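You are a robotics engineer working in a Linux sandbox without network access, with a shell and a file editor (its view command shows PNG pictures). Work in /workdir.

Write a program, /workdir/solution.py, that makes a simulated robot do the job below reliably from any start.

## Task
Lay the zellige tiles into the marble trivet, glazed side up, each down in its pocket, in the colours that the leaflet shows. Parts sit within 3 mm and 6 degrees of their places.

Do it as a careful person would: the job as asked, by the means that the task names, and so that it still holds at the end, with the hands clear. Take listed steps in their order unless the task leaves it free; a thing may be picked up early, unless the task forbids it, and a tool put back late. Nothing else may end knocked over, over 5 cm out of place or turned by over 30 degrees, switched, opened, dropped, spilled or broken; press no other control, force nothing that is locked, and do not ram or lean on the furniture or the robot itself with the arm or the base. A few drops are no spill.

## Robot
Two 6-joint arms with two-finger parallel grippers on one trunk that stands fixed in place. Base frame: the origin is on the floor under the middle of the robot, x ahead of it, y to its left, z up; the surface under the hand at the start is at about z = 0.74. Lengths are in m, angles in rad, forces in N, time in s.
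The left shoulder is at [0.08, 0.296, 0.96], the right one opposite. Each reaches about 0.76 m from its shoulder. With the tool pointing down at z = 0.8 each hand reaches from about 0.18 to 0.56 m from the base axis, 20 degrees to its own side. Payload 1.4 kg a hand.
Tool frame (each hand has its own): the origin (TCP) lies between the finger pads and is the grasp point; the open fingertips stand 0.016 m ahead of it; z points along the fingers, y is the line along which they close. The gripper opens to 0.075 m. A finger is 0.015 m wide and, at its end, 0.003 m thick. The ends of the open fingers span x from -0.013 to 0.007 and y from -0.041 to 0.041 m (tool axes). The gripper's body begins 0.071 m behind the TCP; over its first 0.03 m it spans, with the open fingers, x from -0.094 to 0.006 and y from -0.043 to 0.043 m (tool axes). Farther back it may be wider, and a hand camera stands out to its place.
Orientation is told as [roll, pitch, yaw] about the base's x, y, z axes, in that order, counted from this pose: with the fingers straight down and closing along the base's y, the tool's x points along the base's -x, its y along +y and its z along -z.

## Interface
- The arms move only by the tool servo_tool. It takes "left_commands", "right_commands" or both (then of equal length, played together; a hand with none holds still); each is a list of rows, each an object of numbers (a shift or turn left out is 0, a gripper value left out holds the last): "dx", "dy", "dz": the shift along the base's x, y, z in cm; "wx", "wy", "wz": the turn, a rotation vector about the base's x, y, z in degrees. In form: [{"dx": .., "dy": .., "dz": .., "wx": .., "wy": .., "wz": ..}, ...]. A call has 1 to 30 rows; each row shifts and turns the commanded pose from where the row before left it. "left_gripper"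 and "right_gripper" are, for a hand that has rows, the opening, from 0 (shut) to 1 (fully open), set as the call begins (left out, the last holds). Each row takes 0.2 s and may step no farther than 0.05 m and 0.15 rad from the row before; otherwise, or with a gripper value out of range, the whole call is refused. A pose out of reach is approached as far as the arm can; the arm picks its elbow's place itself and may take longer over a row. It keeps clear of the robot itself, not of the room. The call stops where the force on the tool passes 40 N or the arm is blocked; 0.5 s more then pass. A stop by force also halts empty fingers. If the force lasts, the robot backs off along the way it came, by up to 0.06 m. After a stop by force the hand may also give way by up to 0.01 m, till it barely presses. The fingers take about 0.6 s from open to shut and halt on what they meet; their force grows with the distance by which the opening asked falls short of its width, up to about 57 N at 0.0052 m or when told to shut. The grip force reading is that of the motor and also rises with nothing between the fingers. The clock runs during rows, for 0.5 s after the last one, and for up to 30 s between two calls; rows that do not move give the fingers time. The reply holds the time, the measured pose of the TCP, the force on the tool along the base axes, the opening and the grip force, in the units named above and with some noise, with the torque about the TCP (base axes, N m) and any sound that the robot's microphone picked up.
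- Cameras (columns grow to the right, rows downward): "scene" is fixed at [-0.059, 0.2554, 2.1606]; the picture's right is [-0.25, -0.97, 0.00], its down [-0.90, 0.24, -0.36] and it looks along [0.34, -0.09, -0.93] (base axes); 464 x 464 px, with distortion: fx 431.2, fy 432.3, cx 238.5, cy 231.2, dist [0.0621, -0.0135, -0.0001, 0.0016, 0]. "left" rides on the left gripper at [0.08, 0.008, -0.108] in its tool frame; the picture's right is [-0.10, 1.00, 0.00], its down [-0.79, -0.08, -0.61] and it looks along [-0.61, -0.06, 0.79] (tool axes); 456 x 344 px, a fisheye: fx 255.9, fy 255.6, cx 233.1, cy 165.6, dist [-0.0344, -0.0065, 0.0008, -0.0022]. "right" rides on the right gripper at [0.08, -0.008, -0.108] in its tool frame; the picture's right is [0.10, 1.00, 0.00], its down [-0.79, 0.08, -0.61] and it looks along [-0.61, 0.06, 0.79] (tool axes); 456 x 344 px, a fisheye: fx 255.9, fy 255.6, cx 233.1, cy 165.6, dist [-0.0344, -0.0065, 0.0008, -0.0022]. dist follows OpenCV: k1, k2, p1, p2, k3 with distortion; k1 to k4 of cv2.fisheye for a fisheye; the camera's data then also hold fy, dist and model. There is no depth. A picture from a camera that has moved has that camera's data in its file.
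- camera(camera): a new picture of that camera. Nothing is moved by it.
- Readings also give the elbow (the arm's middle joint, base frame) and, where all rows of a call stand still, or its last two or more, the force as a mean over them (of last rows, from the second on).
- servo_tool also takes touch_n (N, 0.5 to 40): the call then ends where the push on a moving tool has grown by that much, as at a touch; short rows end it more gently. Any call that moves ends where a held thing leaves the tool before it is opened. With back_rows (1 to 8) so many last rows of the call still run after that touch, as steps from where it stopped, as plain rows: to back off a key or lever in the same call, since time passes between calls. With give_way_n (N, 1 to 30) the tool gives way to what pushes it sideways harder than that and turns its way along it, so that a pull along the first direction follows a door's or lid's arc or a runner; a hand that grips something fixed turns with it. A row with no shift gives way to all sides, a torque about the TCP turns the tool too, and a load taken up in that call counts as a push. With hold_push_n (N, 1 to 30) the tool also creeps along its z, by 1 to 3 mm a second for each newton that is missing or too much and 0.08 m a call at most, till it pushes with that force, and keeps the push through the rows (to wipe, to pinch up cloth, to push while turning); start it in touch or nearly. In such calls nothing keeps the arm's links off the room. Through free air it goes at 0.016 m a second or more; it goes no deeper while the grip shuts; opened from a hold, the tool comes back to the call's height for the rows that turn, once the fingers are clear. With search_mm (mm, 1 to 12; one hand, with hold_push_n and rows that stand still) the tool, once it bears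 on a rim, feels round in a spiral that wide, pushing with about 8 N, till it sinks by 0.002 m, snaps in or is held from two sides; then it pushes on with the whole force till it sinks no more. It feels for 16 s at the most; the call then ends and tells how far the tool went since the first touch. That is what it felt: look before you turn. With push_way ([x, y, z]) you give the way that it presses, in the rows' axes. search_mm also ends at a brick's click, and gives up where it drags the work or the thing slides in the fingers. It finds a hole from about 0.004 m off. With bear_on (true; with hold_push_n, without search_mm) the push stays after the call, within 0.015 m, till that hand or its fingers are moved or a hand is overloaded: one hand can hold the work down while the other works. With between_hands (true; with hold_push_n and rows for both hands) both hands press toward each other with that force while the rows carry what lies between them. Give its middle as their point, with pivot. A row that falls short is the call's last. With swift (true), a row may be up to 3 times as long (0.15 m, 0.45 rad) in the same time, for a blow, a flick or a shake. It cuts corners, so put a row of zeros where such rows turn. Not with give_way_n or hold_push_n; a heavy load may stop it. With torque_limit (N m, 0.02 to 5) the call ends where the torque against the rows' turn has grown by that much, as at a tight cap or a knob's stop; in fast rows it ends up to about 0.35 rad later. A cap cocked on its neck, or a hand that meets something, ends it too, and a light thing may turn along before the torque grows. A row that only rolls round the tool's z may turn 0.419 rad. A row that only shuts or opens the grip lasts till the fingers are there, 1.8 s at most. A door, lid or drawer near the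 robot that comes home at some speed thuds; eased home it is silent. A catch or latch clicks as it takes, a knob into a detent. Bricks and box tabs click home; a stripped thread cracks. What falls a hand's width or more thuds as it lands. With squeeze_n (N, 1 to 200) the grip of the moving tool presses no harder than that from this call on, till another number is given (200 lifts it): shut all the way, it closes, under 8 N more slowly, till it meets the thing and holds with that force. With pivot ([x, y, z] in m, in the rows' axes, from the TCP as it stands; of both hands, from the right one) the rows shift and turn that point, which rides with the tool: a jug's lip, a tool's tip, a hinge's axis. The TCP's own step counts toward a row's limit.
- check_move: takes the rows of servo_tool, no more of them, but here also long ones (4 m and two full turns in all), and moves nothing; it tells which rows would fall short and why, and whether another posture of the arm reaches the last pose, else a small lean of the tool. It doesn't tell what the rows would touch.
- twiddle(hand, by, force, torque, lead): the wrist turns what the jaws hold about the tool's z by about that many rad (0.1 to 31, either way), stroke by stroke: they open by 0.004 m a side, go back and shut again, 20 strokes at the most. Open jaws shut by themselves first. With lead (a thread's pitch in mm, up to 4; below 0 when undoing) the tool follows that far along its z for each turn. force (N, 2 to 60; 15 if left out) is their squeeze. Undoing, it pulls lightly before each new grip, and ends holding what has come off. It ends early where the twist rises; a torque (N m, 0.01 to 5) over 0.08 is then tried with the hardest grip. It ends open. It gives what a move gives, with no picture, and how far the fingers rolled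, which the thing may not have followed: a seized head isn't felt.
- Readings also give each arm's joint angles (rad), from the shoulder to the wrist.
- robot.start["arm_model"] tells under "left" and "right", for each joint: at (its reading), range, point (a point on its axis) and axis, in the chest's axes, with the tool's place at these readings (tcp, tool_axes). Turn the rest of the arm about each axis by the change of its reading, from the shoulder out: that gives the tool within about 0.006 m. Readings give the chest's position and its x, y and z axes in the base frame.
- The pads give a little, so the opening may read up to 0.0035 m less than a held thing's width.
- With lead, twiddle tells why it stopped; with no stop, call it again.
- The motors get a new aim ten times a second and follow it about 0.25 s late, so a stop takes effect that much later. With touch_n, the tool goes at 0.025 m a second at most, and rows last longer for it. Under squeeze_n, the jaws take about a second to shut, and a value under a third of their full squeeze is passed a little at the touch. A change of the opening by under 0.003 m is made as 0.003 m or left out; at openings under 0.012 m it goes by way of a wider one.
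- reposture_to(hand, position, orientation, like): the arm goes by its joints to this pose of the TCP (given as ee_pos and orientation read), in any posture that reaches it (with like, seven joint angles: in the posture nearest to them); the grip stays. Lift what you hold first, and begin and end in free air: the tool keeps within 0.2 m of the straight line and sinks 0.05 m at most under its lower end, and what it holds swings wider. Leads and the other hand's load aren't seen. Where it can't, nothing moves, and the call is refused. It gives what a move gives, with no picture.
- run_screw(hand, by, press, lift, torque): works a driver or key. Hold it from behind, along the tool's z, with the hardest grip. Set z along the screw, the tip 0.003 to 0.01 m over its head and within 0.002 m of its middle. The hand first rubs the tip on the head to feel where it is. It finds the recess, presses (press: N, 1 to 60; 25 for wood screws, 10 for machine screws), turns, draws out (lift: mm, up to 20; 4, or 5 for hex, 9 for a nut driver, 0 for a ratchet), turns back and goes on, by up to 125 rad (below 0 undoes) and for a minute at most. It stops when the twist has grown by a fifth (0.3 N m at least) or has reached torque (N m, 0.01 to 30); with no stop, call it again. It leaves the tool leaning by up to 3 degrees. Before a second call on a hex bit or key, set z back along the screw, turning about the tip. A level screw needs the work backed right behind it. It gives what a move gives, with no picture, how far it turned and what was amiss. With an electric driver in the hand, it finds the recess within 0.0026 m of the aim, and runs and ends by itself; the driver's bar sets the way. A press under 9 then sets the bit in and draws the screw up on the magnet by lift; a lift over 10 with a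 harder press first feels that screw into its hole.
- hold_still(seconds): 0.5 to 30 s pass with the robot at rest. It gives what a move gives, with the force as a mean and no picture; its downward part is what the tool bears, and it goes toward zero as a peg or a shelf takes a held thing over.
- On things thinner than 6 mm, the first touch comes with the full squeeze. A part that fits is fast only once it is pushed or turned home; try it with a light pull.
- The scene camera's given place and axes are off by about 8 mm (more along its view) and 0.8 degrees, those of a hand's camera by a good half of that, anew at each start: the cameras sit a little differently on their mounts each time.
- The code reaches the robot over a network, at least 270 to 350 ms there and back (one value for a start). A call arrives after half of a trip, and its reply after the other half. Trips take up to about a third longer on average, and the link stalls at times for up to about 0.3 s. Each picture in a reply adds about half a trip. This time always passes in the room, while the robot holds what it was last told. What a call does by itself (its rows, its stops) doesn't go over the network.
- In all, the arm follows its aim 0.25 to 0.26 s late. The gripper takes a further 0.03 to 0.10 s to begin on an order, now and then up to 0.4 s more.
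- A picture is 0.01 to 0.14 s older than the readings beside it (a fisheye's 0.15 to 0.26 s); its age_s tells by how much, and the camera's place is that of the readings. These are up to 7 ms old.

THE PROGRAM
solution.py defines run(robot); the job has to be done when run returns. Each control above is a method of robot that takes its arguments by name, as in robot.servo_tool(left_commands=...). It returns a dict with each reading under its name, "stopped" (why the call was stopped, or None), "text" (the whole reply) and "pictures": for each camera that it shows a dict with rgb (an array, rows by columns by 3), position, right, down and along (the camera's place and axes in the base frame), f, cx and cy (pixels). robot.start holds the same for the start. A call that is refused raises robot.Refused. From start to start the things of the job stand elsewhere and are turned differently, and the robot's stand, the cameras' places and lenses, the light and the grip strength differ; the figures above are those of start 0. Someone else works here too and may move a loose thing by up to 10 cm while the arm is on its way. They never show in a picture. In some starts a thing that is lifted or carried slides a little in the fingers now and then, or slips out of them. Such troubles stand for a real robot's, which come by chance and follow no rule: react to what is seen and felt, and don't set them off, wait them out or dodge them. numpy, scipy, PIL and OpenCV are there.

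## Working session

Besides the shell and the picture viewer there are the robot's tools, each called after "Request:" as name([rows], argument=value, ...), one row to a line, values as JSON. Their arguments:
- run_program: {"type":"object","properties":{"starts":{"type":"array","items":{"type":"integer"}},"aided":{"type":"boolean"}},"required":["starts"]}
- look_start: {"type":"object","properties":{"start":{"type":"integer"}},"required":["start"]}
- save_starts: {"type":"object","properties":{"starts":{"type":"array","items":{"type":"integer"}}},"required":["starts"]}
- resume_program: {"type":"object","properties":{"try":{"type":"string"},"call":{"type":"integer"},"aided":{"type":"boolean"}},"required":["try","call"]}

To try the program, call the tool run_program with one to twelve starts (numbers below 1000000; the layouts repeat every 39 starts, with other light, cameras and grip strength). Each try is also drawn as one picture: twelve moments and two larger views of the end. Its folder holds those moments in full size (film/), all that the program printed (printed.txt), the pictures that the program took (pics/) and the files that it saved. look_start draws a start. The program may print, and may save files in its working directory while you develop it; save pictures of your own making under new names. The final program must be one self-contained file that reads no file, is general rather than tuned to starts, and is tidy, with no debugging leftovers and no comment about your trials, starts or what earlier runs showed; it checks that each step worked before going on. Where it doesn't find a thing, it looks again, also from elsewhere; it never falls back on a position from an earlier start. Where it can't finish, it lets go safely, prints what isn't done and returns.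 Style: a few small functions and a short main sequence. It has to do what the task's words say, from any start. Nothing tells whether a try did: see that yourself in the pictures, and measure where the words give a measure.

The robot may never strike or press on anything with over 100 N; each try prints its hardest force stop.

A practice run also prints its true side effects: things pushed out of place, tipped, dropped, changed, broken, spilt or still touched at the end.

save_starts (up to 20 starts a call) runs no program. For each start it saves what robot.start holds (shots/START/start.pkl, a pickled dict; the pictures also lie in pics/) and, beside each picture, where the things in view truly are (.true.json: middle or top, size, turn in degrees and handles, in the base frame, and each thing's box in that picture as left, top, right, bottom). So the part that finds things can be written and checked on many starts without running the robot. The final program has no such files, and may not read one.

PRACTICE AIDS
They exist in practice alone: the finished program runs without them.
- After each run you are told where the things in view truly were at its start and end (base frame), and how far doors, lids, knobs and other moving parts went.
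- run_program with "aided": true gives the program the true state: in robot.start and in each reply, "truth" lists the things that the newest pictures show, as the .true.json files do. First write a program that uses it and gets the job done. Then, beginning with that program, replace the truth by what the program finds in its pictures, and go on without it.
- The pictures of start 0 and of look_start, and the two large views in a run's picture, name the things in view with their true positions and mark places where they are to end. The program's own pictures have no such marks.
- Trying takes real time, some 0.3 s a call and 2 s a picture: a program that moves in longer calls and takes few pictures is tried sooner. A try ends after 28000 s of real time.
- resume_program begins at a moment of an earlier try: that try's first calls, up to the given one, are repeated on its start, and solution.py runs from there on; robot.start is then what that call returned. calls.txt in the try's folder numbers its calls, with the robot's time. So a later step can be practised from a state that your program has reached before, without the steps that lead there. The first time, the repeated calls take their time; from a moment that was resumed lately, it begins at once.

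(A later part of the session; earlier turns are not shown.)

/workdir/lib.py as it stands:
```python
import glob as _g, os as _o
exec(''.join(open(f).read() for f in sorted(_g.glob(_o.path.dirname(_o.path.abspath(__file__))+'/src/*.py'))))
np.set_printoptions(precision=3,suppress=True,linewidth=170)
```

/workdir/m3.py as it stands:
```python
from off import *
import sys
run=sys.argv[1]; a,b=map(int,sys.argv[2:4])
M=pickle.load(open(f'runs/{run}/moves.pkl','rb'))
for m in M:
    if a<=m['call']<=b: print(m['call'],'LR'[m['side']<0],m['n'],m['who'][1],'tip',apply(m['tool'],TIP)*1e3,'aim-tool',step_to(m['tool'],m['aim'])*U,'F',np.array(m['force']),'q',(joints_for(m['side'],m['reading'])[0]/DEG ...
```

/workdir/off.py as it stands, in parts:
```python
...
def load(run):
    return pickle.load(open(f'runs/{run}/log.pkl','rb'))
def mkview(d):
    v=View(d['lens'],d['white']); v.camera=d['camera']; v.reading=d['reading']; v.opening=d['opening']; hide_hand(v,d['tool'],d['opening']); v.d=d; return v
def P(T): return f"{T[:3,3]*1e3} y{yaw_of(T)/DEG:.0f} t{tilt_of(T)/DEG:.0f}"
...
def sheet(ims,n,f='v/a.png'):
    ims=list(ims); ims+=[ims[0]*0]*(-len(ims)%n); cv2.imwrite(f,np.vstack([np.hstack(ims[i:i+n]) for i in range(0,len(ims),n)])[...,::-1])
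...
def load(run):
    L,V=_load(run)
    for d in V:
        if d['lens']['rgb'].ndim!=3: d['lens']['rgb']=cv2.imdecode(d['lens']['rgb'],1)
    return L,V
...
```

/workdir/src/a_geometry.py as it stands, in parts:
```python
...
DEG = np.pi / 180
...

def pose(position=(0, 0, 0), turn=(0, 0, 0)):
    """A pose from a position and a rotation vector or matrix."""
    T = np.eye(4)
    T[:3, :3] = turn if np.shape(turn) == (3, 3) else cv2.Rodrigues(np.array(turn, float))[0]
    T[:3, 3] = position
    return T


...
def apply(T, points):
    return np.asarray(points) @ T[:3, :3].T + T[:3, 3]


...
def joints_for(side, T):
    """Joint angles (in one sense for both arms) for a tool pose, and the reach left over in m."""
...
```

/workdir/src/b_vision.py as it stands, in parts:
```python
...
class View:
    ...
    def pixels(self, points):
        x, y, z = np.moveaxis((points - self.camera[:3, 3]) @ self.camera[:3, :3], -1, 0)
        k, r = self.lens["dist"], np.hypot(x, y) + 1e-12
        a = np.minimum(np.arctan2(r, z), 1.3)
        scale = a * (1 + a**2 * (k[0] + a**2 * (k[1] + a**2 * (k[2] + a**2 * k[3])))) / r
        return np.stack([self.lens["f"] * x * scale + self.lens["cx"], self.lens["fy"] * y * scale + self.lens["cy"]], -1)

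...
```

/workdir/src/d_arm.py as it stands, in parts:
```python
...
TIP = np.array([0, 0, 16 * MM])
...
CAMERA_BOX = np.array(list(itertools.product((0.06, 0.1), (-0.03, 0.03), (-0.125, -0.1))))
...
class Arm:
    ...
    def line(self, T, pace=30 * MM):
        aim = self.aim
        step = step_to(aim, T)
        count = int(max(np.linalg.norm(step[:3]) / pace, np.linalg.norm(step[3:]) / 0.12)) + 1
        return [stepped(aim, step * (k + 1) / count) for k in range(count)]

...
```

```bash
cd /workdir && python3 - <<'E'
from off import *
import glob,os
rows=[]
for f in sorted(glob.glob('runs/0[23]*/moves.pkl')):
    M=pickle.load(open(f,'rb'))
    for m in M:
        t=m['text']
        if 'robot\'s body' in t or 'passed its limit' in t or 'blocked' in t or 'take that pose' in t:
            l=[x for x in t.splitlines() if 'body' in x or 'limit' in x or 'blocked' in x or 'take that' in x][0]
            q=joints_for(m['side'],m['reading'])[0]/DEG
            key=(f,tuple(np.round(q/3)))
            if key in rows: continue
            rows.append(key)
            cam=apply(m['reading'],CAMERA_BOX)
            print(f.split('/')[1],m['call'],'LR'[m['side']<0],m['who'][1:3],'tip',apply(m['reading'],TIP)*1e3,'q',q,'cam',cam.mean(0)*1e3,l[-75:])
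E
```

```text
023_start0 158 R ['push_down', 'feel_top'] tip [ 302.6 -176.1  769.9] q [ 30.4   9.6 145.    5.1  -8.2  13.3] cam [ 183.9 -203.4  859.8]  1 (row 1: the arm would meet the robot's body; short by 0.0 m and 0.0 rad)
023_start0 165 R ['pick', 'take'] tip [ 298.  -179.1  774.3] q [ 30.5   7.6 146.    6.   -8.4  12.9] cam [ 179.2 -206.9  863.8]  (row 2: the arm would meet the robot's body; short by 0.004 m and 0.0 rad)
023_start0 207 R ['travel', 'feel_top'] tip [ 303.2 -178.5  792.1] q [ 31.7   0.9 149.8   3.1 -10.9  13.7] cam [ 175.2 -207.1  867.7] (row 15: the arm would meet the robot's body; short by 0.006 m and 0.0 rad)
023_start0 253 R ['push_down', 'feel_top'] tip [ 303.6 -175.6  770.1] q [ 30.4   9.9 144.5   5.6  -8.5  14.6] cam [ 184.5 -200.4  860.2]  1 (row 1: the arm would meet the robot's body; short by 0.0 m and 0.0 rad)
023_start0 260 R ['pick', 'take'] tip [ 297.1 -179.5  774.4] q [ 30.5   7.4 146.2   6.1  -8.6  13.9] cam [ 177.9 -205.5  863.8]  (row 2: the arm would meet the robot's body; short by 0.004 m and 0.0 rad)
023_start0 311 R ['pick', 'take'] tip [ 297.5 -179.5  772.9] q [ 30.5   8.  145.9   6.2  -8.6  14. ] cam [ 178.6 -204.9  863.1]  (row 2: the arm would meet the robot's body; short by 0.004 m and 0.0 rad)
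023_start0 355 R ['push_down', 'feel_top'] tip [ 302.7 -175.9  791.3] q [ 32.1   1.1 149.9   2.5 -10.8  13.5] cam [ 174.9 -206.2  866.5]  1 (row 1: the arm would meet the robot's body; short by 0.0 m and 0.0 rad)
023_start10 286 L ['travel', 'feel_top'] tip [ 225.2 -102.3  790.2] q [-67.7  26.6 119.6  -1.2  -0.    0.3] cam [172.9  26.6 849.8] (row 14: the arm would meet the robot's body; short by 0.003 m and 0.0 rad)
023_start10 287 L ['steer', 'g'] tip [ 225.2 -104.3  789.8] q [-67.8  26.8 119.8  -2.   -0.    0.3] cam [172.8  25.2 848.1]  (row 1: the arm would meet the robot's body; short by 0.005 m and 0.0 rad)
023_start11 222 L ['steer', 'g'] tip [301.3 305.  787.8] q [ -4.   -5.  156.6   3.5  14.  -31.6] cam [186.5 241.  862.9]  (row 1: the arm would meet the robot's body; short by 0.005 m and 0.0 rad)
023_start11 261 L ['steer', 'g'] tip [300.6 306.  787.7] q [ -4.5  -5.2 156.9   3.4  15.3 -33. ] cam [186.8 238.9 861.5]  (row 1: the arm would meet the robot's body; short by 0.004 m and 0.0 rad)
023_start11 339 L ['steer', 'g'] tip [302.4 308.4 788.2] q [ -3.5  -5.3 157.    2.7  14.4 -31.3] cam [187.3 243.  861.6]  (row 1: the arm would meet the robot's body; short by 0.005 m and 0.0 rad)
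028_start21 123 L ['pinch', 'g'] tip [623.2 244.8 769.6] q [-5.6 48.2 92.8 -5.6 -0.1  0.2] cam [476.8 259.7 805.1] adings are from after the stop); the commanded pose is now the measured one
028_start21 307 L ['pinch', 'g'] tip [622.4 243.9 768.7] q [-5.9 49.7 87.4  2.4  0.7 -0. ] cam [478.7 257.2 814.5] adings are from after the stop); the commanded pose is now the measured one
028_start33 499 L ['travel', 'feel_top'] tip [208.6 306.1 801.4] q [  16.8  -17.8  158.7   41.1    1.6 -106.3] cam [257.4 236.9 926.9]  (row 6: the arm would meet the robot's body; short by 0.009 m and 0.0 rad)
030_start15 197 L ['travel', 'turn_over'] tip [327.2  79.5 862.4] q [-70.6  44.  107.7  51.3  65.2  46.3] cam [237.   57.5 981.9] row 6: the arm would meet the robot's body; short by 0.007 m and 0.087 rad)
030_start38 66 L ['travel', 'feel_top'] tip [214.7 452.1 804.5] q [ 46.    0.4 142.4  31.5   9.  -52.1] cam [232.  351.2 916. ] (row 14: the arm would meet the robot's body; short by 0.011 m and 0.0 rad)
030_start9 180 R ['travel', 'turn_over'] tip [ 296.1 -190.   838.5] q [ 65.   34.3 129.2  43.1 -55.6 -43.5] cam [ 228.7 -157.6  970.1] ow 10: the arm would meet the robot's body; short by 0.006 m and 0.052 rad)
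031_start15 125 L ['steer', 'g'] tip [203.2  59.  873.4] q [-19.7  54.9 115.5  76.4 -72.7 -20.9] cam [270.5 156.2 967.9]  (forearm on something outside); the commanded pose is now the measured one
031_start15 126 L ['travel', 'carry_over'] tip [174.4  70.1 866.1] q [-21.9  46.9 119.6  66.4 -65.6 -15. ] cam [224.8 166.8 971.1] (row 6: the arm would meet the robot's body; short by 0.005 m and 0.07 rad)
031_start15 177 L ['steer', 'g'] tip [294.9 129.9 863.6] q [  3.5  49.8 124.   54.4 -78.7 -40.1] cam [303.5 246.5 959.7]  (forearm on something outside); the commanded pose is now the measured one
031_start9 169 L ['steer', 'g'] tip [275.6 161.8 863.4] q [ 12.4  56.2 126.4  67.6 -76.3 -24. ] cam [283.1 283.4 953.2]  (forearm on something outside); the commanded pose is now the measured one
032_start32 139 L ['steer', 'g'] tip [241.  106.1 777.5] q [-57.4  18.6 130.3  32.5   2.2  69.6] cam [286.7 164.7 909.4]  (row 2: the arm would meet the robot's body; short by 0.003 m and 0.0 rad)
033_start41 876 R ['travel', 'survey'] tip [ 553.2 -517.   876.9] q [-24.1  70.2  13.8  79.9   6.9 -25. ] cam [ 438.3 -519.2  975.5] e arm can't take that pose from this posture; short by 0.006 m and 0.0 rad)
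033_start43 372 R ['rise', 'let_go'] tip [ 593.5 -455.3  797.9] q [-14.5  71.4  29.5  70.1 -18.7  80.1] cam [ 594.7 -336.1  891.1] adings are from after the stop); the commanded pose is now the measured one
033_start44 391 R ['travel', 'feel_top'] tip [224.6  64.3 786.9] q [ 67.6  38.1  94.1  45.8   8.8 -70.7] cam [300.   -0.  901.3]  (row 1: the arm would meet the robot's body; short by 0.004 m and 0.0 rad)
033_start47 501 L ['travel', 'feel_top'] tip [223.5 281.6 804.4] q [ -5.9   0.4 144.   36.8   1.1  -6.5] cam [145.8 278.1 934.2] ow 12: the arm would meet the robot's body; short by 0.004 m and 0.087 rad)
033_start52 503 R ['rise', 'let_go'] tip [ 546.8 -436.9  775.3] q [ -14.8   62.7   51.3   67.9   10.8 -104.8] cam [ 544.4 -539.7  886.4] ight hand): the arm was blocked; the commanded pose is now the measured one
```

```bash
cd /workdir && python3 m3.py 033_start52 383 390 | cut -c1-230; python3 m3.py 033_start52 427 433 | cut -c1-230; python3 m3.py 033_start52 496 505 | cut -c1-230; sed -n '/call 383/,$p' runs/033_start52/trace.txt | grep -v '^       \|^    trivet' | grep -i 'green\|TROUBLE\|felt' | cut -c1-200 | head -40; ls runs/033_start52 runs/033_start52/film
```

```text
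383 L 24 travel tip [383.9 310.8 906.9] aim-tool [-0.9  0.1  3.9 -0.4  0.  -0.9] F [ 4.8 -0.1  0.4] q [  4.9  21.7  91.8  67.5   0.3 -23.6] dq [ 0.1 -0.2 -0.5  0.8 -0.4  1. ] low 1022
384 L 14 travel tip [278.2 379.9 920.9] aim-tool [ 1.6  0.2  3.1 -0.3 -0.4 -0.4] F [2.7 1.1 0.2] q [ 16.9   1.9 112.6  66.8   0.1  15. ] dq [ 0.1 -0.1 -0.7  0.4 -0.4  0.5] low 1037
385 R 24 travel tip [ 448.9 -448.5  853.2] aim-tool [ 1.5  0.3 -1.4  0.5 -0.1  1.2] F [-4.1  1.9  0.2] q [-17.5  36.9  81.2  61.7   8.2 -85.2] dq [-0.1  0.3 -0.3  0.1  0.5 -1.3] low 955
386 R 9 travel tip [ 545.1 -454.9  795.4] aim-tool [-2.7  1.8 -4.5  0.3  0.5  0.5] F [-4.   1.   1.8] q [ -15.9   61.8   49.3   68.7   10.7 -104.1] dq [ 0.  -0.1  1.3 -0.5  0.2 -0.5] low 893
387 R 4 steer tip [ 556.  -454.5  783.9] aim-tool [-15.6   3.  -11.4   1.4   3.7   0.3] F [-1.4  1.9  4.7] q [ -15.5   61.4   52.7   62.8   10.7 -104.5] dq [-0.3  0.7  0.1  3.2  0.3 -0.6] low 881
388 R 0 push_down tip [ 558.4 -453.5  780.1] aim-tool [-18.    2.   -7.6   1.4   4.1  -0. ] F [-1.4  1.7  6.1] q [ -15.4   61.7   53.1   61.7   10.8 -104.6] dq [-0.4  0.4 -0.3  4.3  0.2 -0.4] low 877
389 R 1 let_go tip [ 558.1 -452.1  779.1] aim-tool [-17.7   0.6   1.    1.3   3.7  -0.1] F [-4.7  3.5  3.4] q [ -15.3   62.1   52.4   62.4   10.8 -104.6] dq [-0.6 -0.2  0.   4.2  0.2 -0.5] low 876
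390 R 2 rise tip [ 544.4 -452.1  793. ] aim-tool [-4.8  0.8 12.   0.5  0.9  0.2] F [ 6.3 -0.9  0.8] q [ -15.7   61.4   50.6   67.9   10.8 -104.7] dq [-0.1 -0.7 -1.4  3.2  0.2 -0.3] low 890
428 R 24 travel tip [ 545.2 -450.   805.9] aim-tool [-3.  -1.2 -1.8 -0.   1.  -1.1] F [-6.   1.3 -0.6] q [-18.4  52.2  65.5  48.4  -5.8  54.6] dq [-0.1  0.5 -0.6  1.2 -0.5  0.9] low 894
429 R 9 travel tip [ 543.3 -451.3  793.9] aim-tool [-0.3 -2.4 -3.  -0.4  0.2 -0.6] F [1.8 0.5 1.6] q [-18.4  61.4  50.4  63.3  -8.   71.9] dq [-0.1  0.4 -0.  -0.2 -0.5  0.4] low 892
430 R 3 steer tip [ 553.  -456.8  786.7] aim-tool [ -9.8   0.3 -12.8   0.5   2.5  -0.7] F [-0.3 -0.7  5.7] q [-18.4  61.6  51.6  59.4  -8.6  72.3] dq [-0.2  0.7 -0.6  2.6 -0.4  0.5] low 881
431 R 0 push_down tip [ 553.6 -457.2  786.4] aim-tool [-10.3   0.7 -12.4   0.6   2.6  -0.6] F [-2.6  0.6  6. ] q [-18.4  61.7  51.6  59.2  -8.7  72.4] dq [-0.2  0.7 -0.7  2.7 -0.3  0.4] low 880
432 R 1 let_go tip [ 554.8 -458.3  786.6] aim-tool [-11.5   1.9  -0.5   0.6   2.9  -0.5] F [-6.2  2.2  4.9] q [-18.5  61.8  51.3  59.2  -8.6  72.4] dq [-0.1  0.4 -0.6  3.3 -0.4  0.4] low 880
433 R 2 rise tip [ 544.8 -454.6  794.7] aim-tool [-2.2 -1.6 10.2 -0.2  0.3 -0.6] F [-5.3  1.6  0.3] q [-18.4  62.   49.   64.   -8.7  72.4] dq [-0.2 -0.6 -1.1  2.1 -0.3  0.4] low 891
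496 L 10 travel tip [280.5 380.9 923.1] aim-tool [-0.5 -0.8  0.9 -0.4  0.1 -0.5] F [2.3 0.8 0.8] q [ 17.    1.9 112.1  66.9   0.1  14.9] dq [ 0.  -0.  -0.2  0.4 -0.4  0.6] low 1039
497 R 24 travel tip [ 451.1 -448.3  853.5] aim-tool [ 0.4  1.2 -1.6  0.7 -0.2  1. ] F [-4.1  2.  -0.1] q [-17.3  37.3  80.5  62.1   7.9 -85.5] dq [-0.1  0.   0.3 -0.2  0.7 -1.2] low 956
498 R 9 travel tip [ 547.1 -453.9  795. ] aim-tool [-3.4  2.5 -4.4  0.4  0.5  0.5] F [ 3.7 -1.9  2.4] q [ -15.7   62.3   48.4   69.    10.6 -104.2] dq [ 0.1 -0.3  1.6 -0.6  0.3 -0.5] low 892
499 R 4 steer tip [ 554.4 -451.1  782.7] aim-tool [-13.5   2.3 -10.4   1.    3.2   0.2] F [0.4 1.5 3.8] q [ -15.3   61.6   52.6   63.4   11.  -104.7] dq [-0.2  2.4  2.  -1.   0.1 -0.5] low 879
500 R 0 push_down tip [ 555.  -447.8  774.3] aim-tool [-14.2  -1.   -2.    0.8   3.   -0.1] F [-1.6  2.5  3.8] q [ -15.    62.4   52.9   62.5   11.1 -104.7] dq [-0.5  1.6  1.7 -0.2  0.  -0.4] low 871
501 R 0 push_down tip [ 547.9 -445.3  758.3] aim-tool [-7.5 -3.4 13.   0.4  1.2 -0.3] F [0.7 1.7 2. ] q [ -14.9   63.8   53.9   62.    11.1 -104.9] dq [-0.6  0.2  0.7  0.4  0.1 -0.3] low 855
502 R 1 let_go tip [ 546.7 -444.9  759.2] aim-tool [-6.4 -3.8 -3.2  0.3  0.9 -0.3] F [-5.3  4.6  1.9] q [ -14.9   63.8   53.6   62.6   11.1 -104.8] dq [-0.6 -0.   0.8  0.2  0.1 -0.4] low 856
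503 R 4 rise tip [ 539.1 -443.2  779. ] aim-tool [0. 0. 0. 0. 0. 0.] F [ 3.9 -0.4 -1. ] q [ -14.8   62.7   51.3   67.9   10.8 -104.8] dq [0. 0. 0. 0. 0. 0.] low 875
504 R 1 let_go tip [ 541.3 -443.4  782.4] aim-tool [-2.2  0.1 -0.3  0.1  0.3 -0.1] F [-4.   0.9 -0.3] q [ -14.8   62.7   50.5   68.3   10.8 -104.8] dq [-0.1 -0.2  0.5  0.1  0.  -0. ] low 878
505 R 2 rise tip [ 541.  -443.4  802.2] aim-tool [-1.9  0.2  2.8  0.   0.1  0. ] F [-1.7  0.8 -1.2] q [ -14.8   62.1   47.1   72.5   10.8 -104.8] dq [-0.  -0.7  0.6  0.1 -0.  -0.1] low 898
runs/033_start52:
calls.txt
film
film.png
log.pkl
moves.pkl
pics
printed.txt
solution.py
trace.txt

runs/033_start52/film:
00_0s.png
01_55s.png
02_133s.png
03_222s.png
04_356s.png
05_553s.png
06_851s.png
07_1048s.png
08_1296s.png
09_1600s.png
10_2076s.png
11_2511s.png
```

```bash
cd /workdir && python3 - <<'E'
from off import *
L,V=load('033_start52')
idx=[i for i,d in enumerate(V) if 370<d['call']<560 and d['side']<0]
for i in idx: print(i,V[i]['call'],V[i]['who'],P(V[i]['tool']))
for d in V[idx[0]]['truth']: print(d)
E
cat runs/033_start52/printed.txt | head -20; python3 - <<'E'
import json,glob
for f in glob.glob('/workdir/shots/13/**/*scene*.true.json',recursive=True):
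    for t in json.load(open(f)):
        if 'tile' not in t['name']: print(t)
E
```

```text
131 411 survey [ 271.3 -494.8  939.1] y179 t170
132 413 survey [ 416.8 -495.6  900.8] y-179 t179
133 415 survey [ 549.6 -497.   891.1] y-180 t162
134 417 survey [ 550.5 -173.5  892.9] y-179 t162
135 419 survey [ 421.5 -175.7  901.9] y-179 t179
136 421 survey [ 273.5 -177.   941. ] y-179 t170
138 427 study [ 532.5 -444.5  820.9] y163 t143
145 454 survey [ 271.9 -459.3  940.4] y180 t171
146 456 survey [ 419.  -461.4  902.8] y-180 t179
147 458 survey [ 550.  -461.3  887.6] y-180 t162
148 460 survey [ 550.2 -138.8  892. ] y-180 t161
149 462 survey [ 421.7 -139.8  901.2] y-179 t180
150 464 survey [ 272.9 -140.6  939.2] y-179 t170
152 470 study [ 533.9 -449.4  822.2] y163 t143
165 526 survey [ 270.4 -494.5  939.3] y179 t171
166 528 survey [ 417.3 -496.   901.8] y-179 t179
167 530 survey [ 550.7 -498.   892.2] y-179 t162
168 532 survey [ 550.  -173.4  892.3] y-179 t162
169 534 survey [ 422.1 -177.3  901.2] y-179 t179
170 536 survey [ 271.3 -176.6  938.9] y-179 t170
171 538 study [ 511.3 -444.1  822.5] y161 t143
172 546 line_up [ 527.9 -453.3  797.3] y94 t160
173 548 line_up [ 520.8 -451.3  792. ] y94 t160
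174 555 line_up [498.4 -39.  790.5] y-102 t160
175 557 line_up [494.6 -36.3 787.4] y-101 t160
176 559 insert [494.6 -37.3 779.2] y-101 t160
Looking again: stopped in row 1 (right hand): the held thing left the tool; the commanded pose is now the measured one
Looking again: the green petal is not felt where it was
Looking again: the green petal is not felt where it was
Looking again: the green petal is not felt where it was
Looking again: stopped in row 5 (right hand): the arm was blocked; the commanded pose is now the measured one
Looking again: the black diamond at 135 degrees does not lie in its pocket
Not laid: nothingTraceback (most recent call last):
  File "<stdin>", line 5, in <module>
TypeError: 'NoneType' object is not iterable
Traceback (most recent call last):
  File "<stdin>", line 4, in <module>
TypeError: string indices must be integers, not 'str'
```

View /workdir/runs/033_start52/film.png

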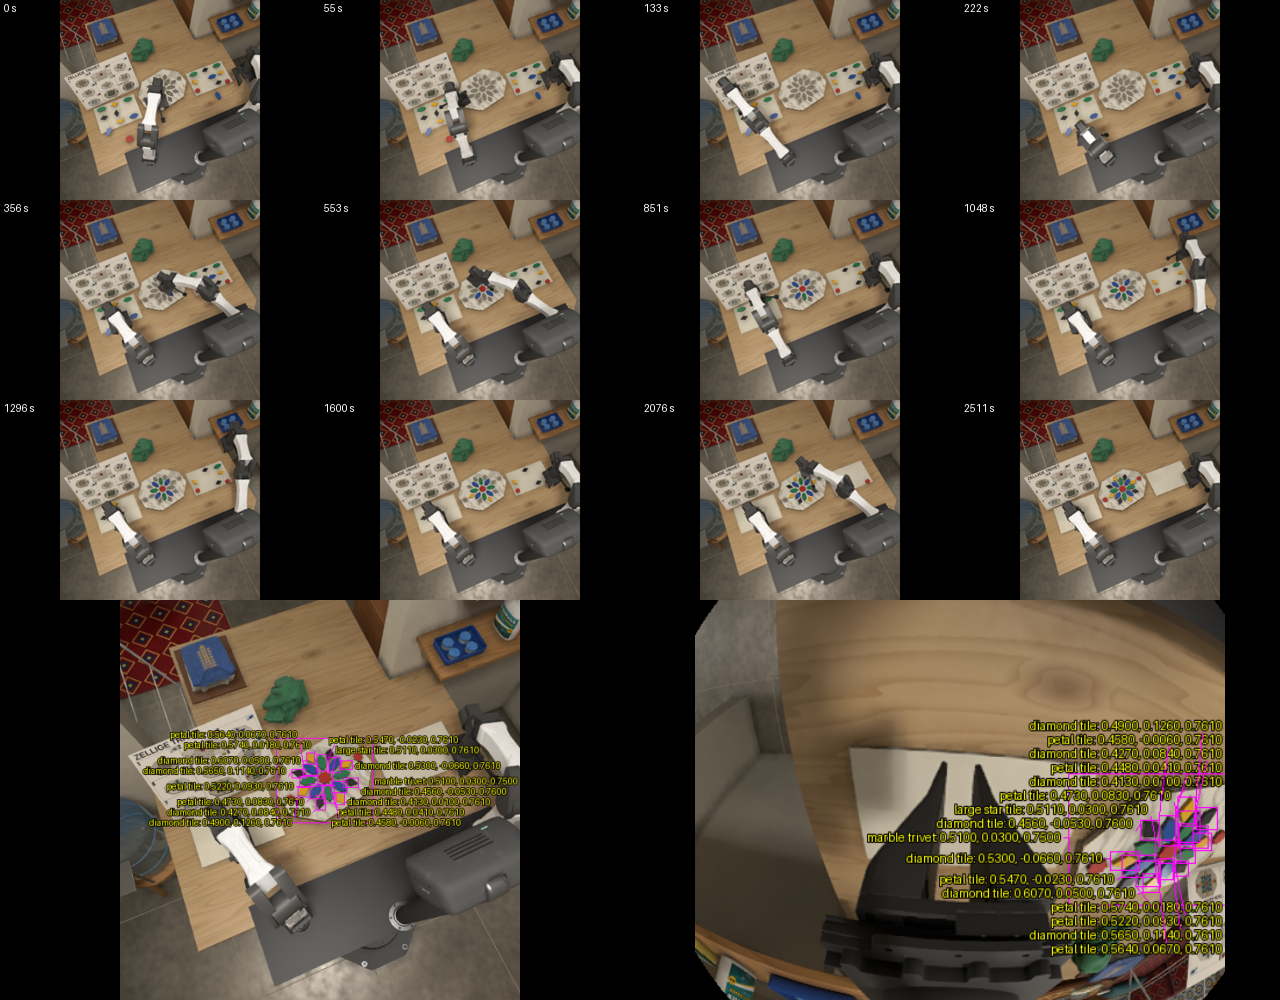

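```bash
cd /workdir && python3 - <<'E'
from off import *
L,V=load('033_start52')
ims=[V[i]['lens']['rgb'] for i in (132,133,138,172)]
sheet([cv2.resize(i,None,fx=1.4,fy=1.4) for i in ims],2)
a=[cv2.imread(f'runs/033_start52/film/{n}.png') for n in ('07_1048s','08_1296s')]
print(a[0].shape)
cv2.imwrite('v/b.png',np.hstack([cv2.resize(x[:280,200:],None,fx=2.5,fy=2.5,interpolation=cv2.INTER_CUBIC) for x in a]))
E
ls shots | head; ls shots/13 shots/13/pics 2>/dev/null
```

```text
(400, 640, 3)
0
1
10
11
12
13
14
15
16
17
shots/13:
pics
start.pkl

shots/13/pics:
000_left.json
000_left.png
000_left.true.json
000_right.json
000_right.png
000_right.true.json
000_scene.json
000_scene.png
000_scene.true.json
```

View /workdir/v/a.png

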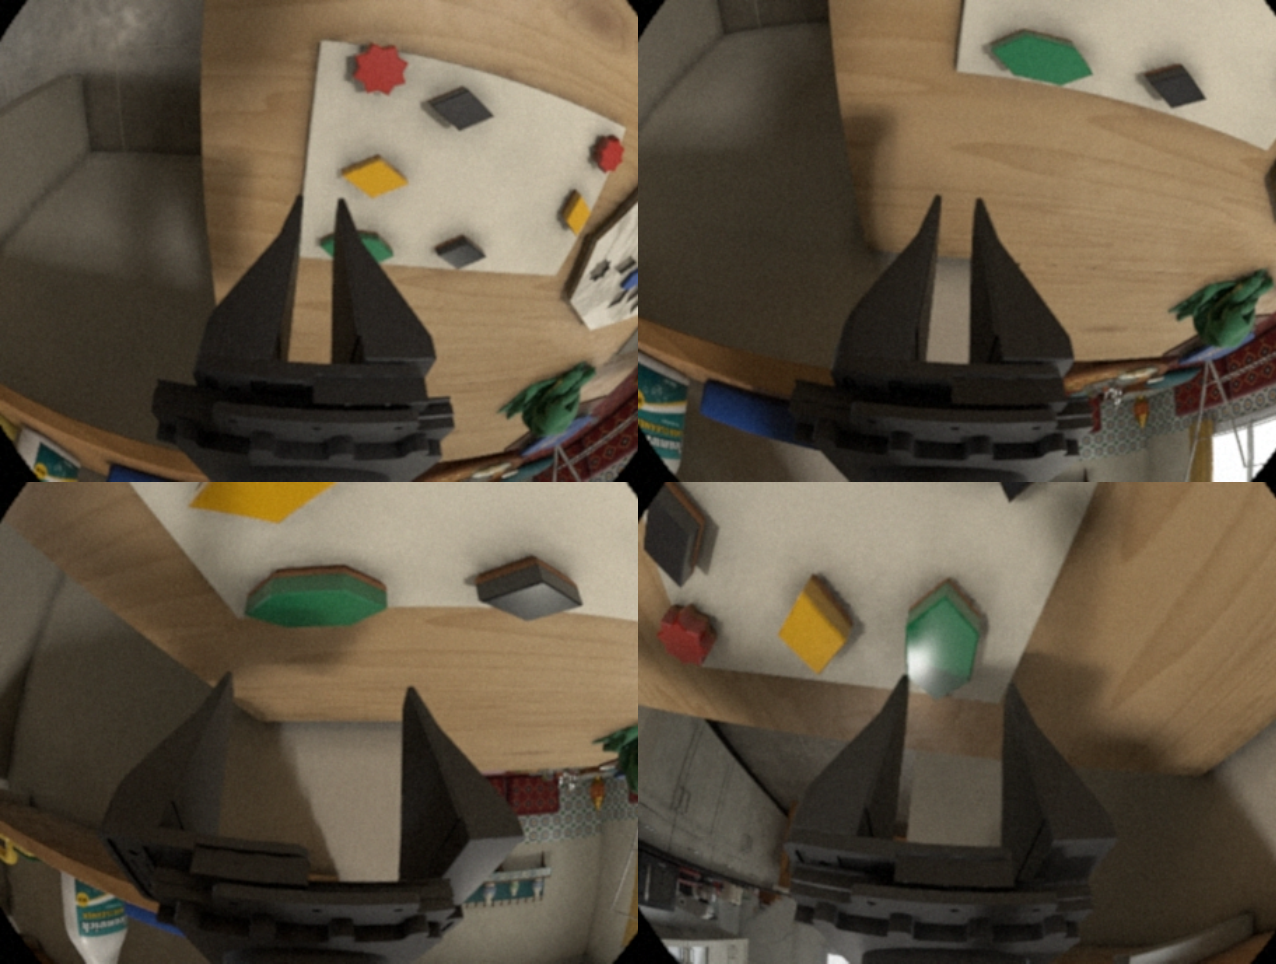

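View /workdir/v/b.png

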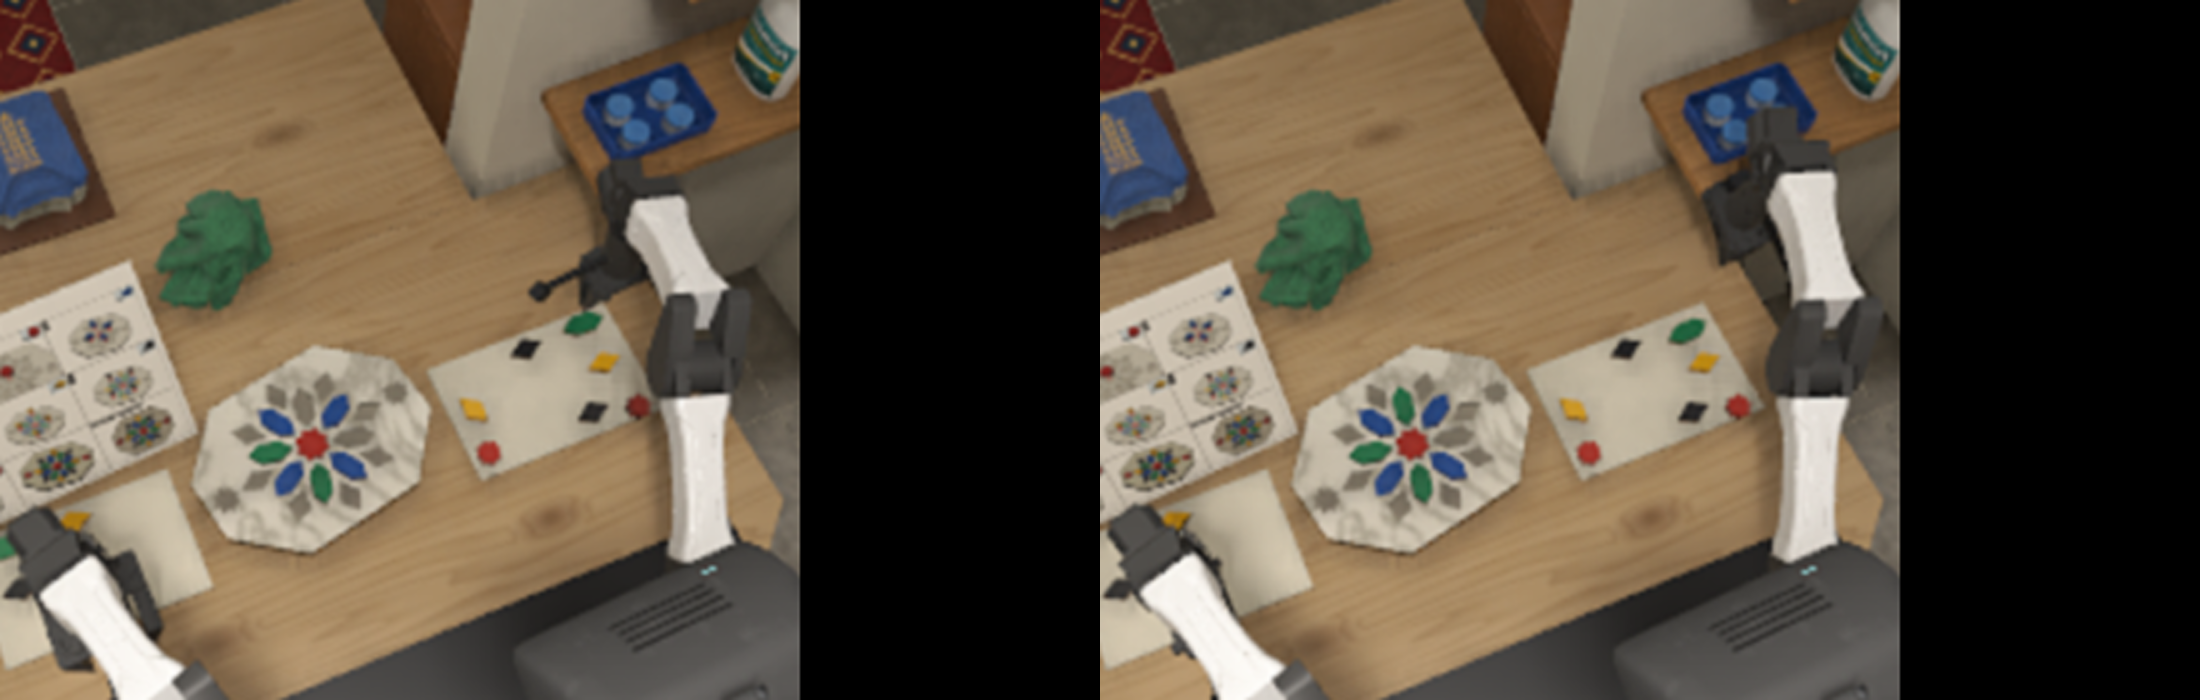

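```bash
cd /workdir && python3 - <<'E'
from off import *
import json
ims=[]
for s in range(39):
    im=cv2.imread(f'shots/{s}/pics/000_scene.png')[...,::-1]; c=json.load(open(f'shots/{s}/pics/000_scene.json'))
    if s==0: print(c)
    R=np.array([c['right'],c['down'],c['along']]); p=np.array(c['position'])
    y,x=np.meshgrid(np.arange(0.85,-0.85,-0.0054),np.arange(0.95,0.1,-0.0054))
    Pw=np.stack([x,y,np.full_like(x,0.74)],-1).reshape(-1,3)
    Pc=(Pw-p)@R.T
    uv=cv2.projectPoints(Pc,np.zeros(3),np.zeros(3),np.array([[c['f'],0,c['cx']],[0,c.get('fy',c['f']),c['cy']],[0,0,1]]),np.array(c['dist'],float))[0].reshape(*x.shape,2).astype(np.float32)
    o=cv2.remap(im,uv,None,cv2.INTER_LINEAR).copy(); cv2.putText(o,str(s),(2,14),0,0.5,(255,255,0),2); ims.append(o)
sheet(ims,5)
E
cat shots/13/pics/000_scene.true.json | head -c 1500
```

```text
{'position': [-0.059, 0.2554, 2.1606], 'right': [-0.254, -0.9672, 0.0], 'down': [-0.9039, 0.2374, -0.3559], 'along': [0.3442, -0.0904, -0.9345], 'f': 431.2, 'cx': 238.5, 'cy': 231.2, 'fy': 432.3, 'dist': [0.0621, -0.0135, -0.0001, 0.0016, 0], 'model': 'radial', 'age_s': 0.093}
{"time_s": 0.0, "things": [{"name": "marble trivet", "centre": [0.51, 0.03, 0.75], "size": [0.37, 0.276, 0.02], "yaw": -78.0, "tilt": 0, "foot_top_z": [0.74, 0.76], "box": [198, 162, 282, 256]}, {"name": "large star tile", "centre": [0.255, 0.384, 0.748], "size": [0.054, 0.054, 0.017], "yaw": 145.0, "tilt": 0, "foot_top_z": [0.74, 0.757], "box": [166, 319, 180, 337]}, {"name": "petal tile", "centre": [0.359, 0.499, 0.755], "size": [0.068, 0.03, 0.017], "yaw": 141.0, "tilt": 16, "foot_top_z": [0.737, 0.773], "box": [120, 307, 133, 329]}, {"name": "diamond tile", "centre": [0.397, 0.4, 0.756], "size": [0.054, 0.034, 0.017], "yaw": -90.0, "tilt": 0, "foot_top_z":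 [0.748, 0.765], "box": [142, 285, 158, 295]}, {"name": "petal tile", "centre": [0.533, 0.5, 0.756], "size": [0.068, 0.03, 0.017], "yaw": -90.0, "tilt": 0, "foot_top_z": [0.748, 0.765], "box": [92, 262, 113, 277]}, {"name": "diamond tile", "centre": [0.533, -0.34, 0.756], "size": [0.054, 0.034, 0.017], "yaw": -87.0, "tilt": 0, "foot_top_z": [0.748, 0.765], "box": [312, 148, 325, 157]}, {"name": "petal tile", "centre": [0.397, 0.3, 0.756], "size": [0.068, 0.03, 0.017], "yaw": -87.0, "tilt": 0, "foot_top_z": [0.748, 0.765], "box": [168, 268, 186, 281]}, {"name": "diamond tile", "centre": [0.47, -0.22, 0.756], "size": [0.054, 0.034, 0.017], "yaw": 26.0, "tilt": 0, "foot_top_z": [0.748, 0.765], "box": [293, 178, 306, 187]}, {"name": "petal tile", "centre": [0.533, 0.3, 0.756], "size": [0.068, 0.03, 0.017], "yaw": -93.0, "til
```

View /workdir/v/a.png

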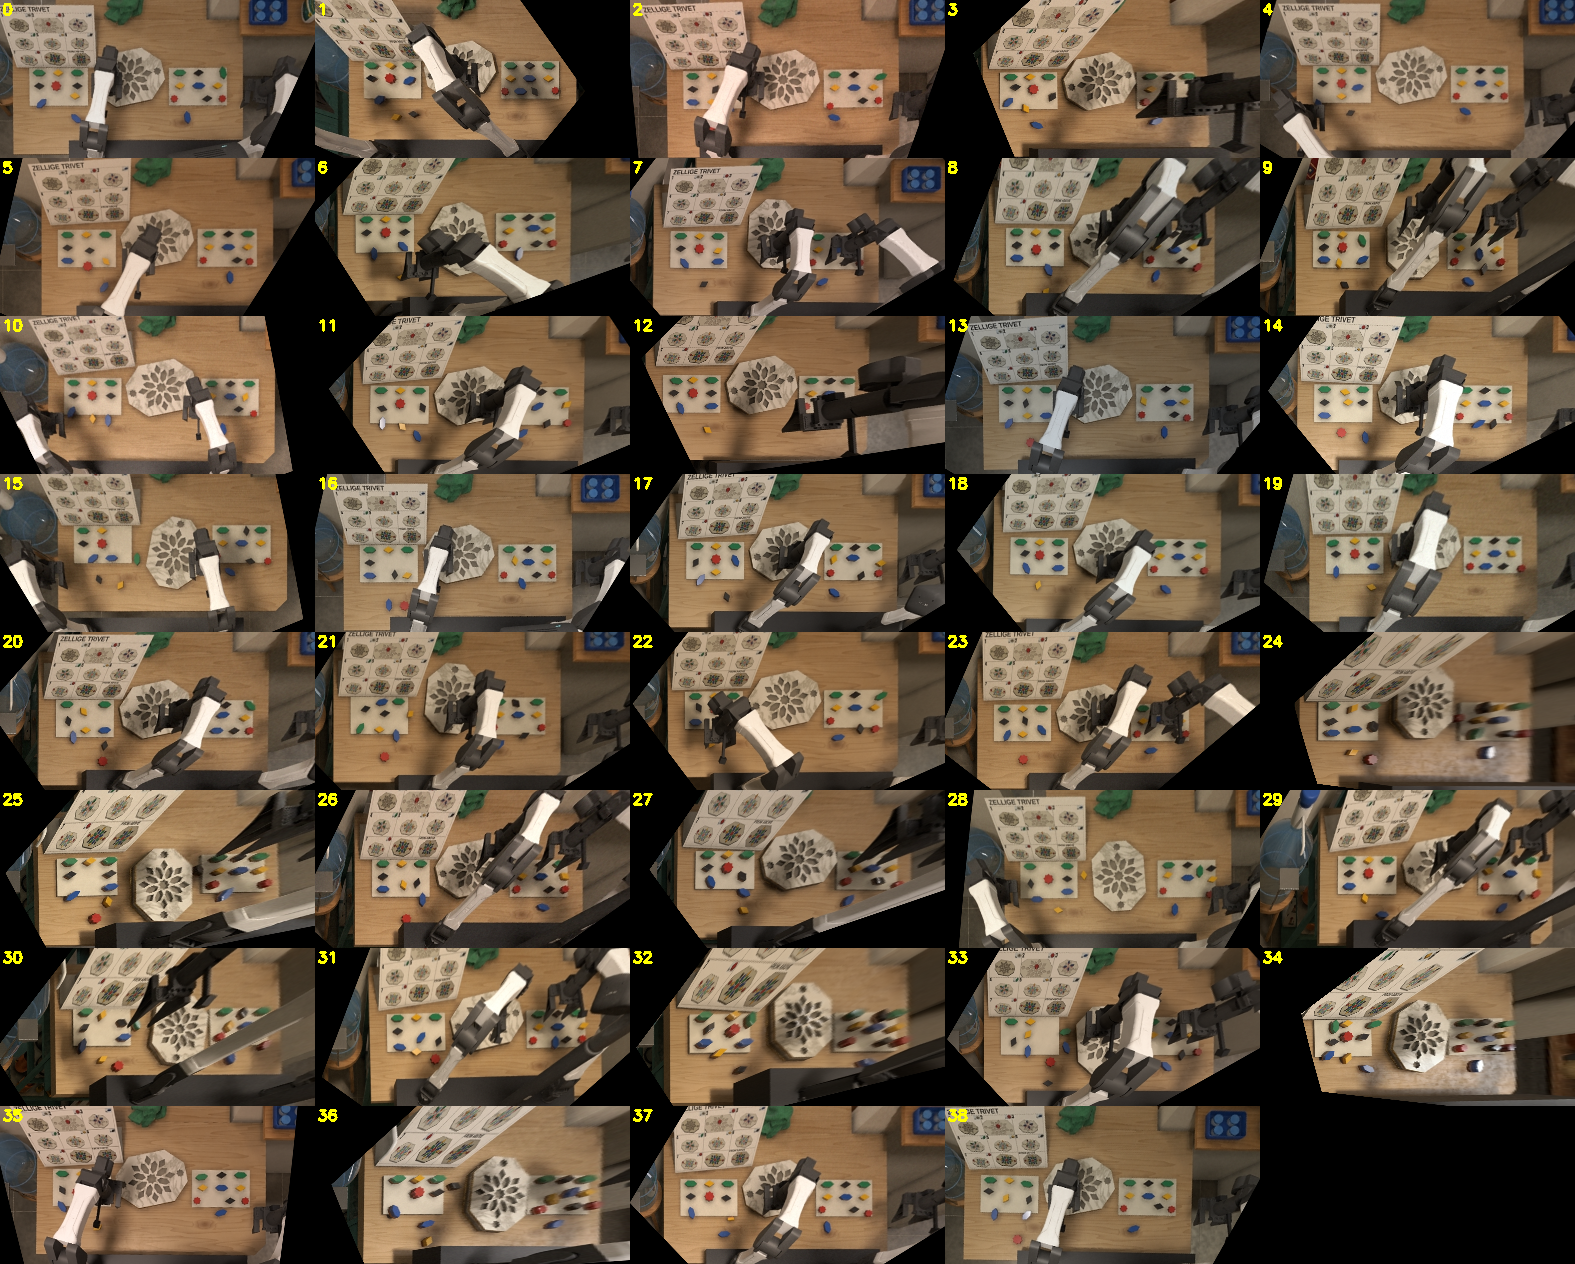

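```bash
cd /workdir && python3 - <<'E'
from off import *
L,V=load('033_start52')
ims=[]
for i in (131,132,133,138,134,135):
    v=mkview(V[i]); c=v.camera[:3,3]
    # panorama: elevation in the xz plane vs azimuth
    el,az=np.meshgrid(np.arange(20,-60,-0.2)*DEG,np.arange(60,-60,-0.2)*DEG,indexing='ij')
    d=np.stack([np.cos(el)*np.cos(az),np.sin(az),np.sin(el)*np.cos(az)],-1)
    uv=v.pixels(c+d).astype(np.float32)
    o=np.clip(cv2.remap(v.lens['rgb'],uv,None,cv2.INTER_CUBIC)*1.5,0,255).astype(np.uint8)
    for e in range(20,-60,-10): cv2.line(o,(0,(20-e)*5),(25,(20-e)*5),(255,255,0)); cv2.putText(o,str(e),(26,(20-e)*5+4),0,0.4,(255,255,0))
    for a in range(60,-60,-10): cv2.line(o,((60-a)*5,390),((60-a)*5,400),(255,255,0)); cv2.putText(o,str(a),((60-a)*5-8,385),0,0.4,(255,255,0))
    print(i,c*1e3); ims.append(o)
sheet(ims,3)
E
```

```text
131 [ 207.7 -499.2 1058.5]
132 [ 335.3 -500.7 1008.8]
133 [ 437.4 -501.4  966.7]
138 [ 406.1 -411.6  856.4]
134 [ 438.6 -180.2  968.8]
135 [ 338.  -180.7 1008.3]
```

View /workdir/v/a.png

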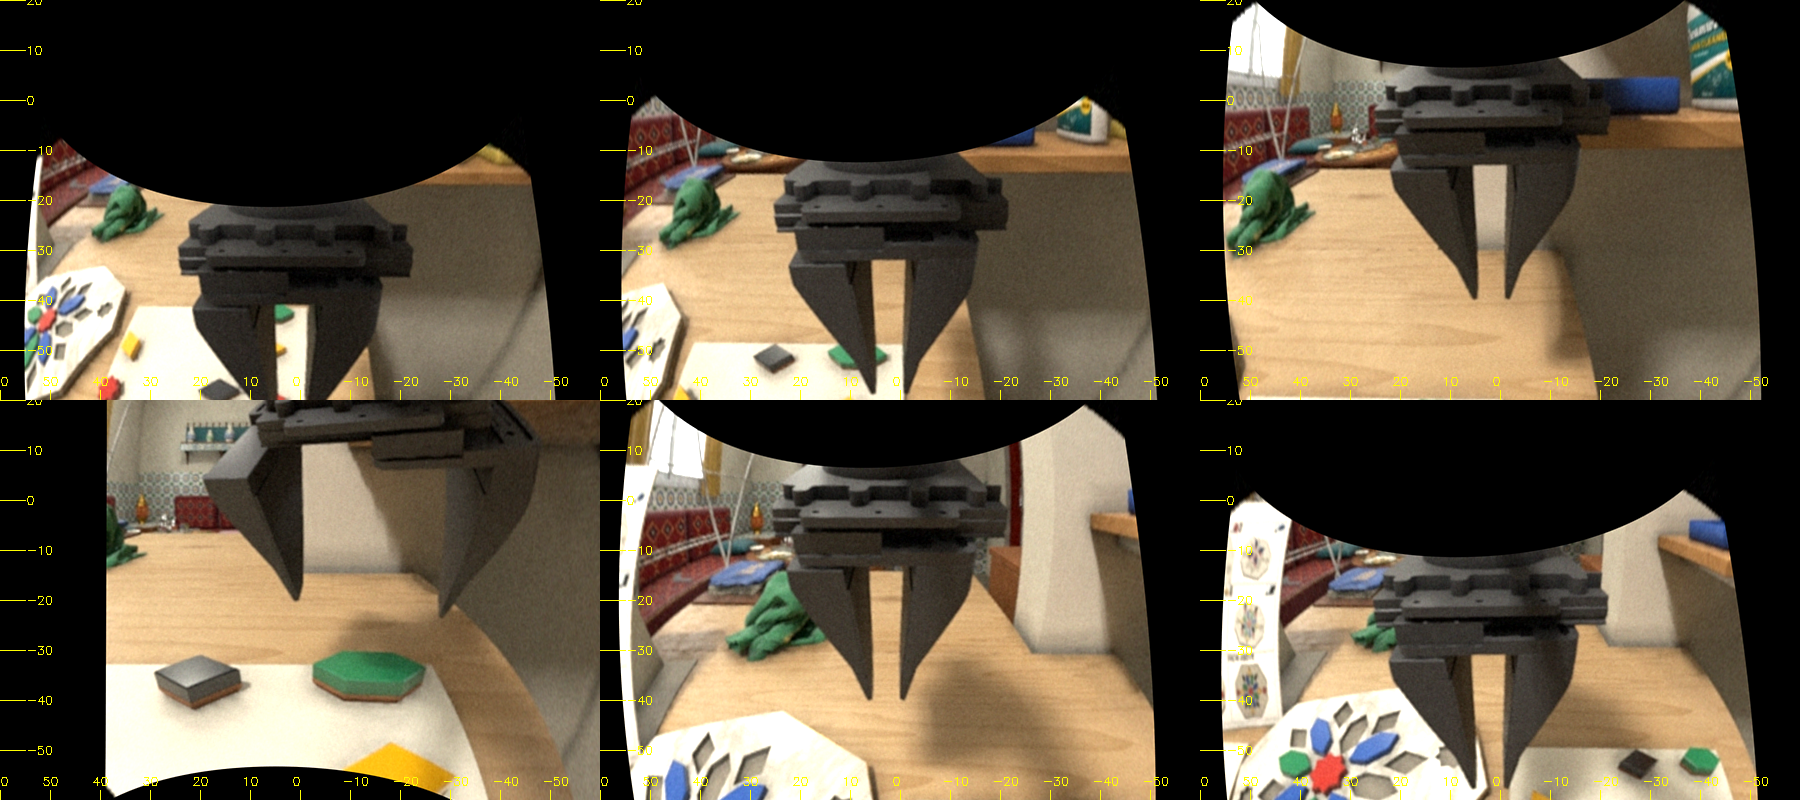

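```bash
cd /workdir && python3 - <<'E'
from off import *
import json,glob
ims=[]
for s in range(39):
    im=cv2.imread(f'shots/{s}/pics/000_scene.png')[...,::-1]; c=json.load(open(f'shots/{s}/pics/000_scene.json'))
    if c['position'][2]<1.7: continue
    things={}
    for f in glob.glob(f'shots/{s}/pics/*.true.json'):
        for t in json.load(open(f))['things']: things[tuple(t['centre'])]=t
    R=np.array([c['right'],c['down'],c['along']]); p=np.array(c['position'])
    y,x=np.meshgrid(np.arange(-0.25,-0.75,-0.002),np.arange(0.85,0.45,-0.002))
    Pw=np.stack([x,y,np.full_like(x,0.957)],-1).reshape(-1,3)
    Pc=(Pw-p)@R.T
    uv=cv2.projectPoints(Pc,np.zeros(3),np.zeros(3),np.array([[c['f'],0,c['cx']],[0,c.get('fy',c['f']),c['cy']],[0,0,1]]),np.array(c['dist'],float))[0].reshape(*x.shape,2).astype(np.float32)
    o=cv2.remap(im,uv,None,cv2.INTER_CUBIC).copy(); cv2.putText(o,str(s),(2,14),0,0.5,(255,255,0),2)
    px=lambda X,Y:(int((-0.25-Y)/0.002),int((0.85-X)/0.002))
    for t in things.values():
        X,Y,_=t['centre']
        if 'trivet' in t['name']: cv2.drawMarker(o,px(X+.1,Y-.505),(255,0,255),0,10); tv=(X,Y)
        elif 'tile' in t['name']: cv2.circle(o,px(X,Y),3,(0,255,255),-1)
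    cv2.drawMarker(o,px(.61,-.475),(255,255,255),1,8)
    far=[t['centre'][:2] for t in things.values() if 'petal' in t['name'] and t['centre'][1]<-0.33 and t['centre'][0]>.48]
    print(s,tv,far)
    ims.append(o)
sheet(ims,6)
E
```

```text
0 (0.51, 0.13) []
1 (0.56, 0.08) []
2 (0.51, 0.03) []
4 (0.56, 0.03) [[0.515, -0.34]]
5 (0.51, 0.03) []
6 (0.476, 0.11) []
7 (0.55, 0.097) []
8 (0.51, -0.02) []
9 (0.493, 0.015) []
10 (0.56, -0.02) [[0.515, -0.39]]
11 (0.51, 0.03) []
13 (0.51, 0.03) []
14 (0.51, 0.03) []
15 (0.515, -0.087) [[0.565, -0.44], [0.633, -0.34]]
16 (0.51, 0.08) []
17 (0.51, 0.03) []
18 (0.56, -0.02) [[0.515, -0.39]]
20 (0.51, 0.03) []
21 (0.601, 0.114) []
22 (0.56, 0.03) [[0.515, -0.34]]
23 (0.51, 0.08) []
26 (0.51, 0.03) []
28 (0.478, -0.075) [[0.533, -0.34]]
29 (0.51, -0.07) [[0.533, -0.34]]
31 (0.51, -0.07) [[0.533, -0.34]]
33 (0.43, 0.016) []
35 (0.56, 0.03) [[0.515, -0.34]]
37 (0.51, 0.03) []
38 (0.51, 0.13) []
```

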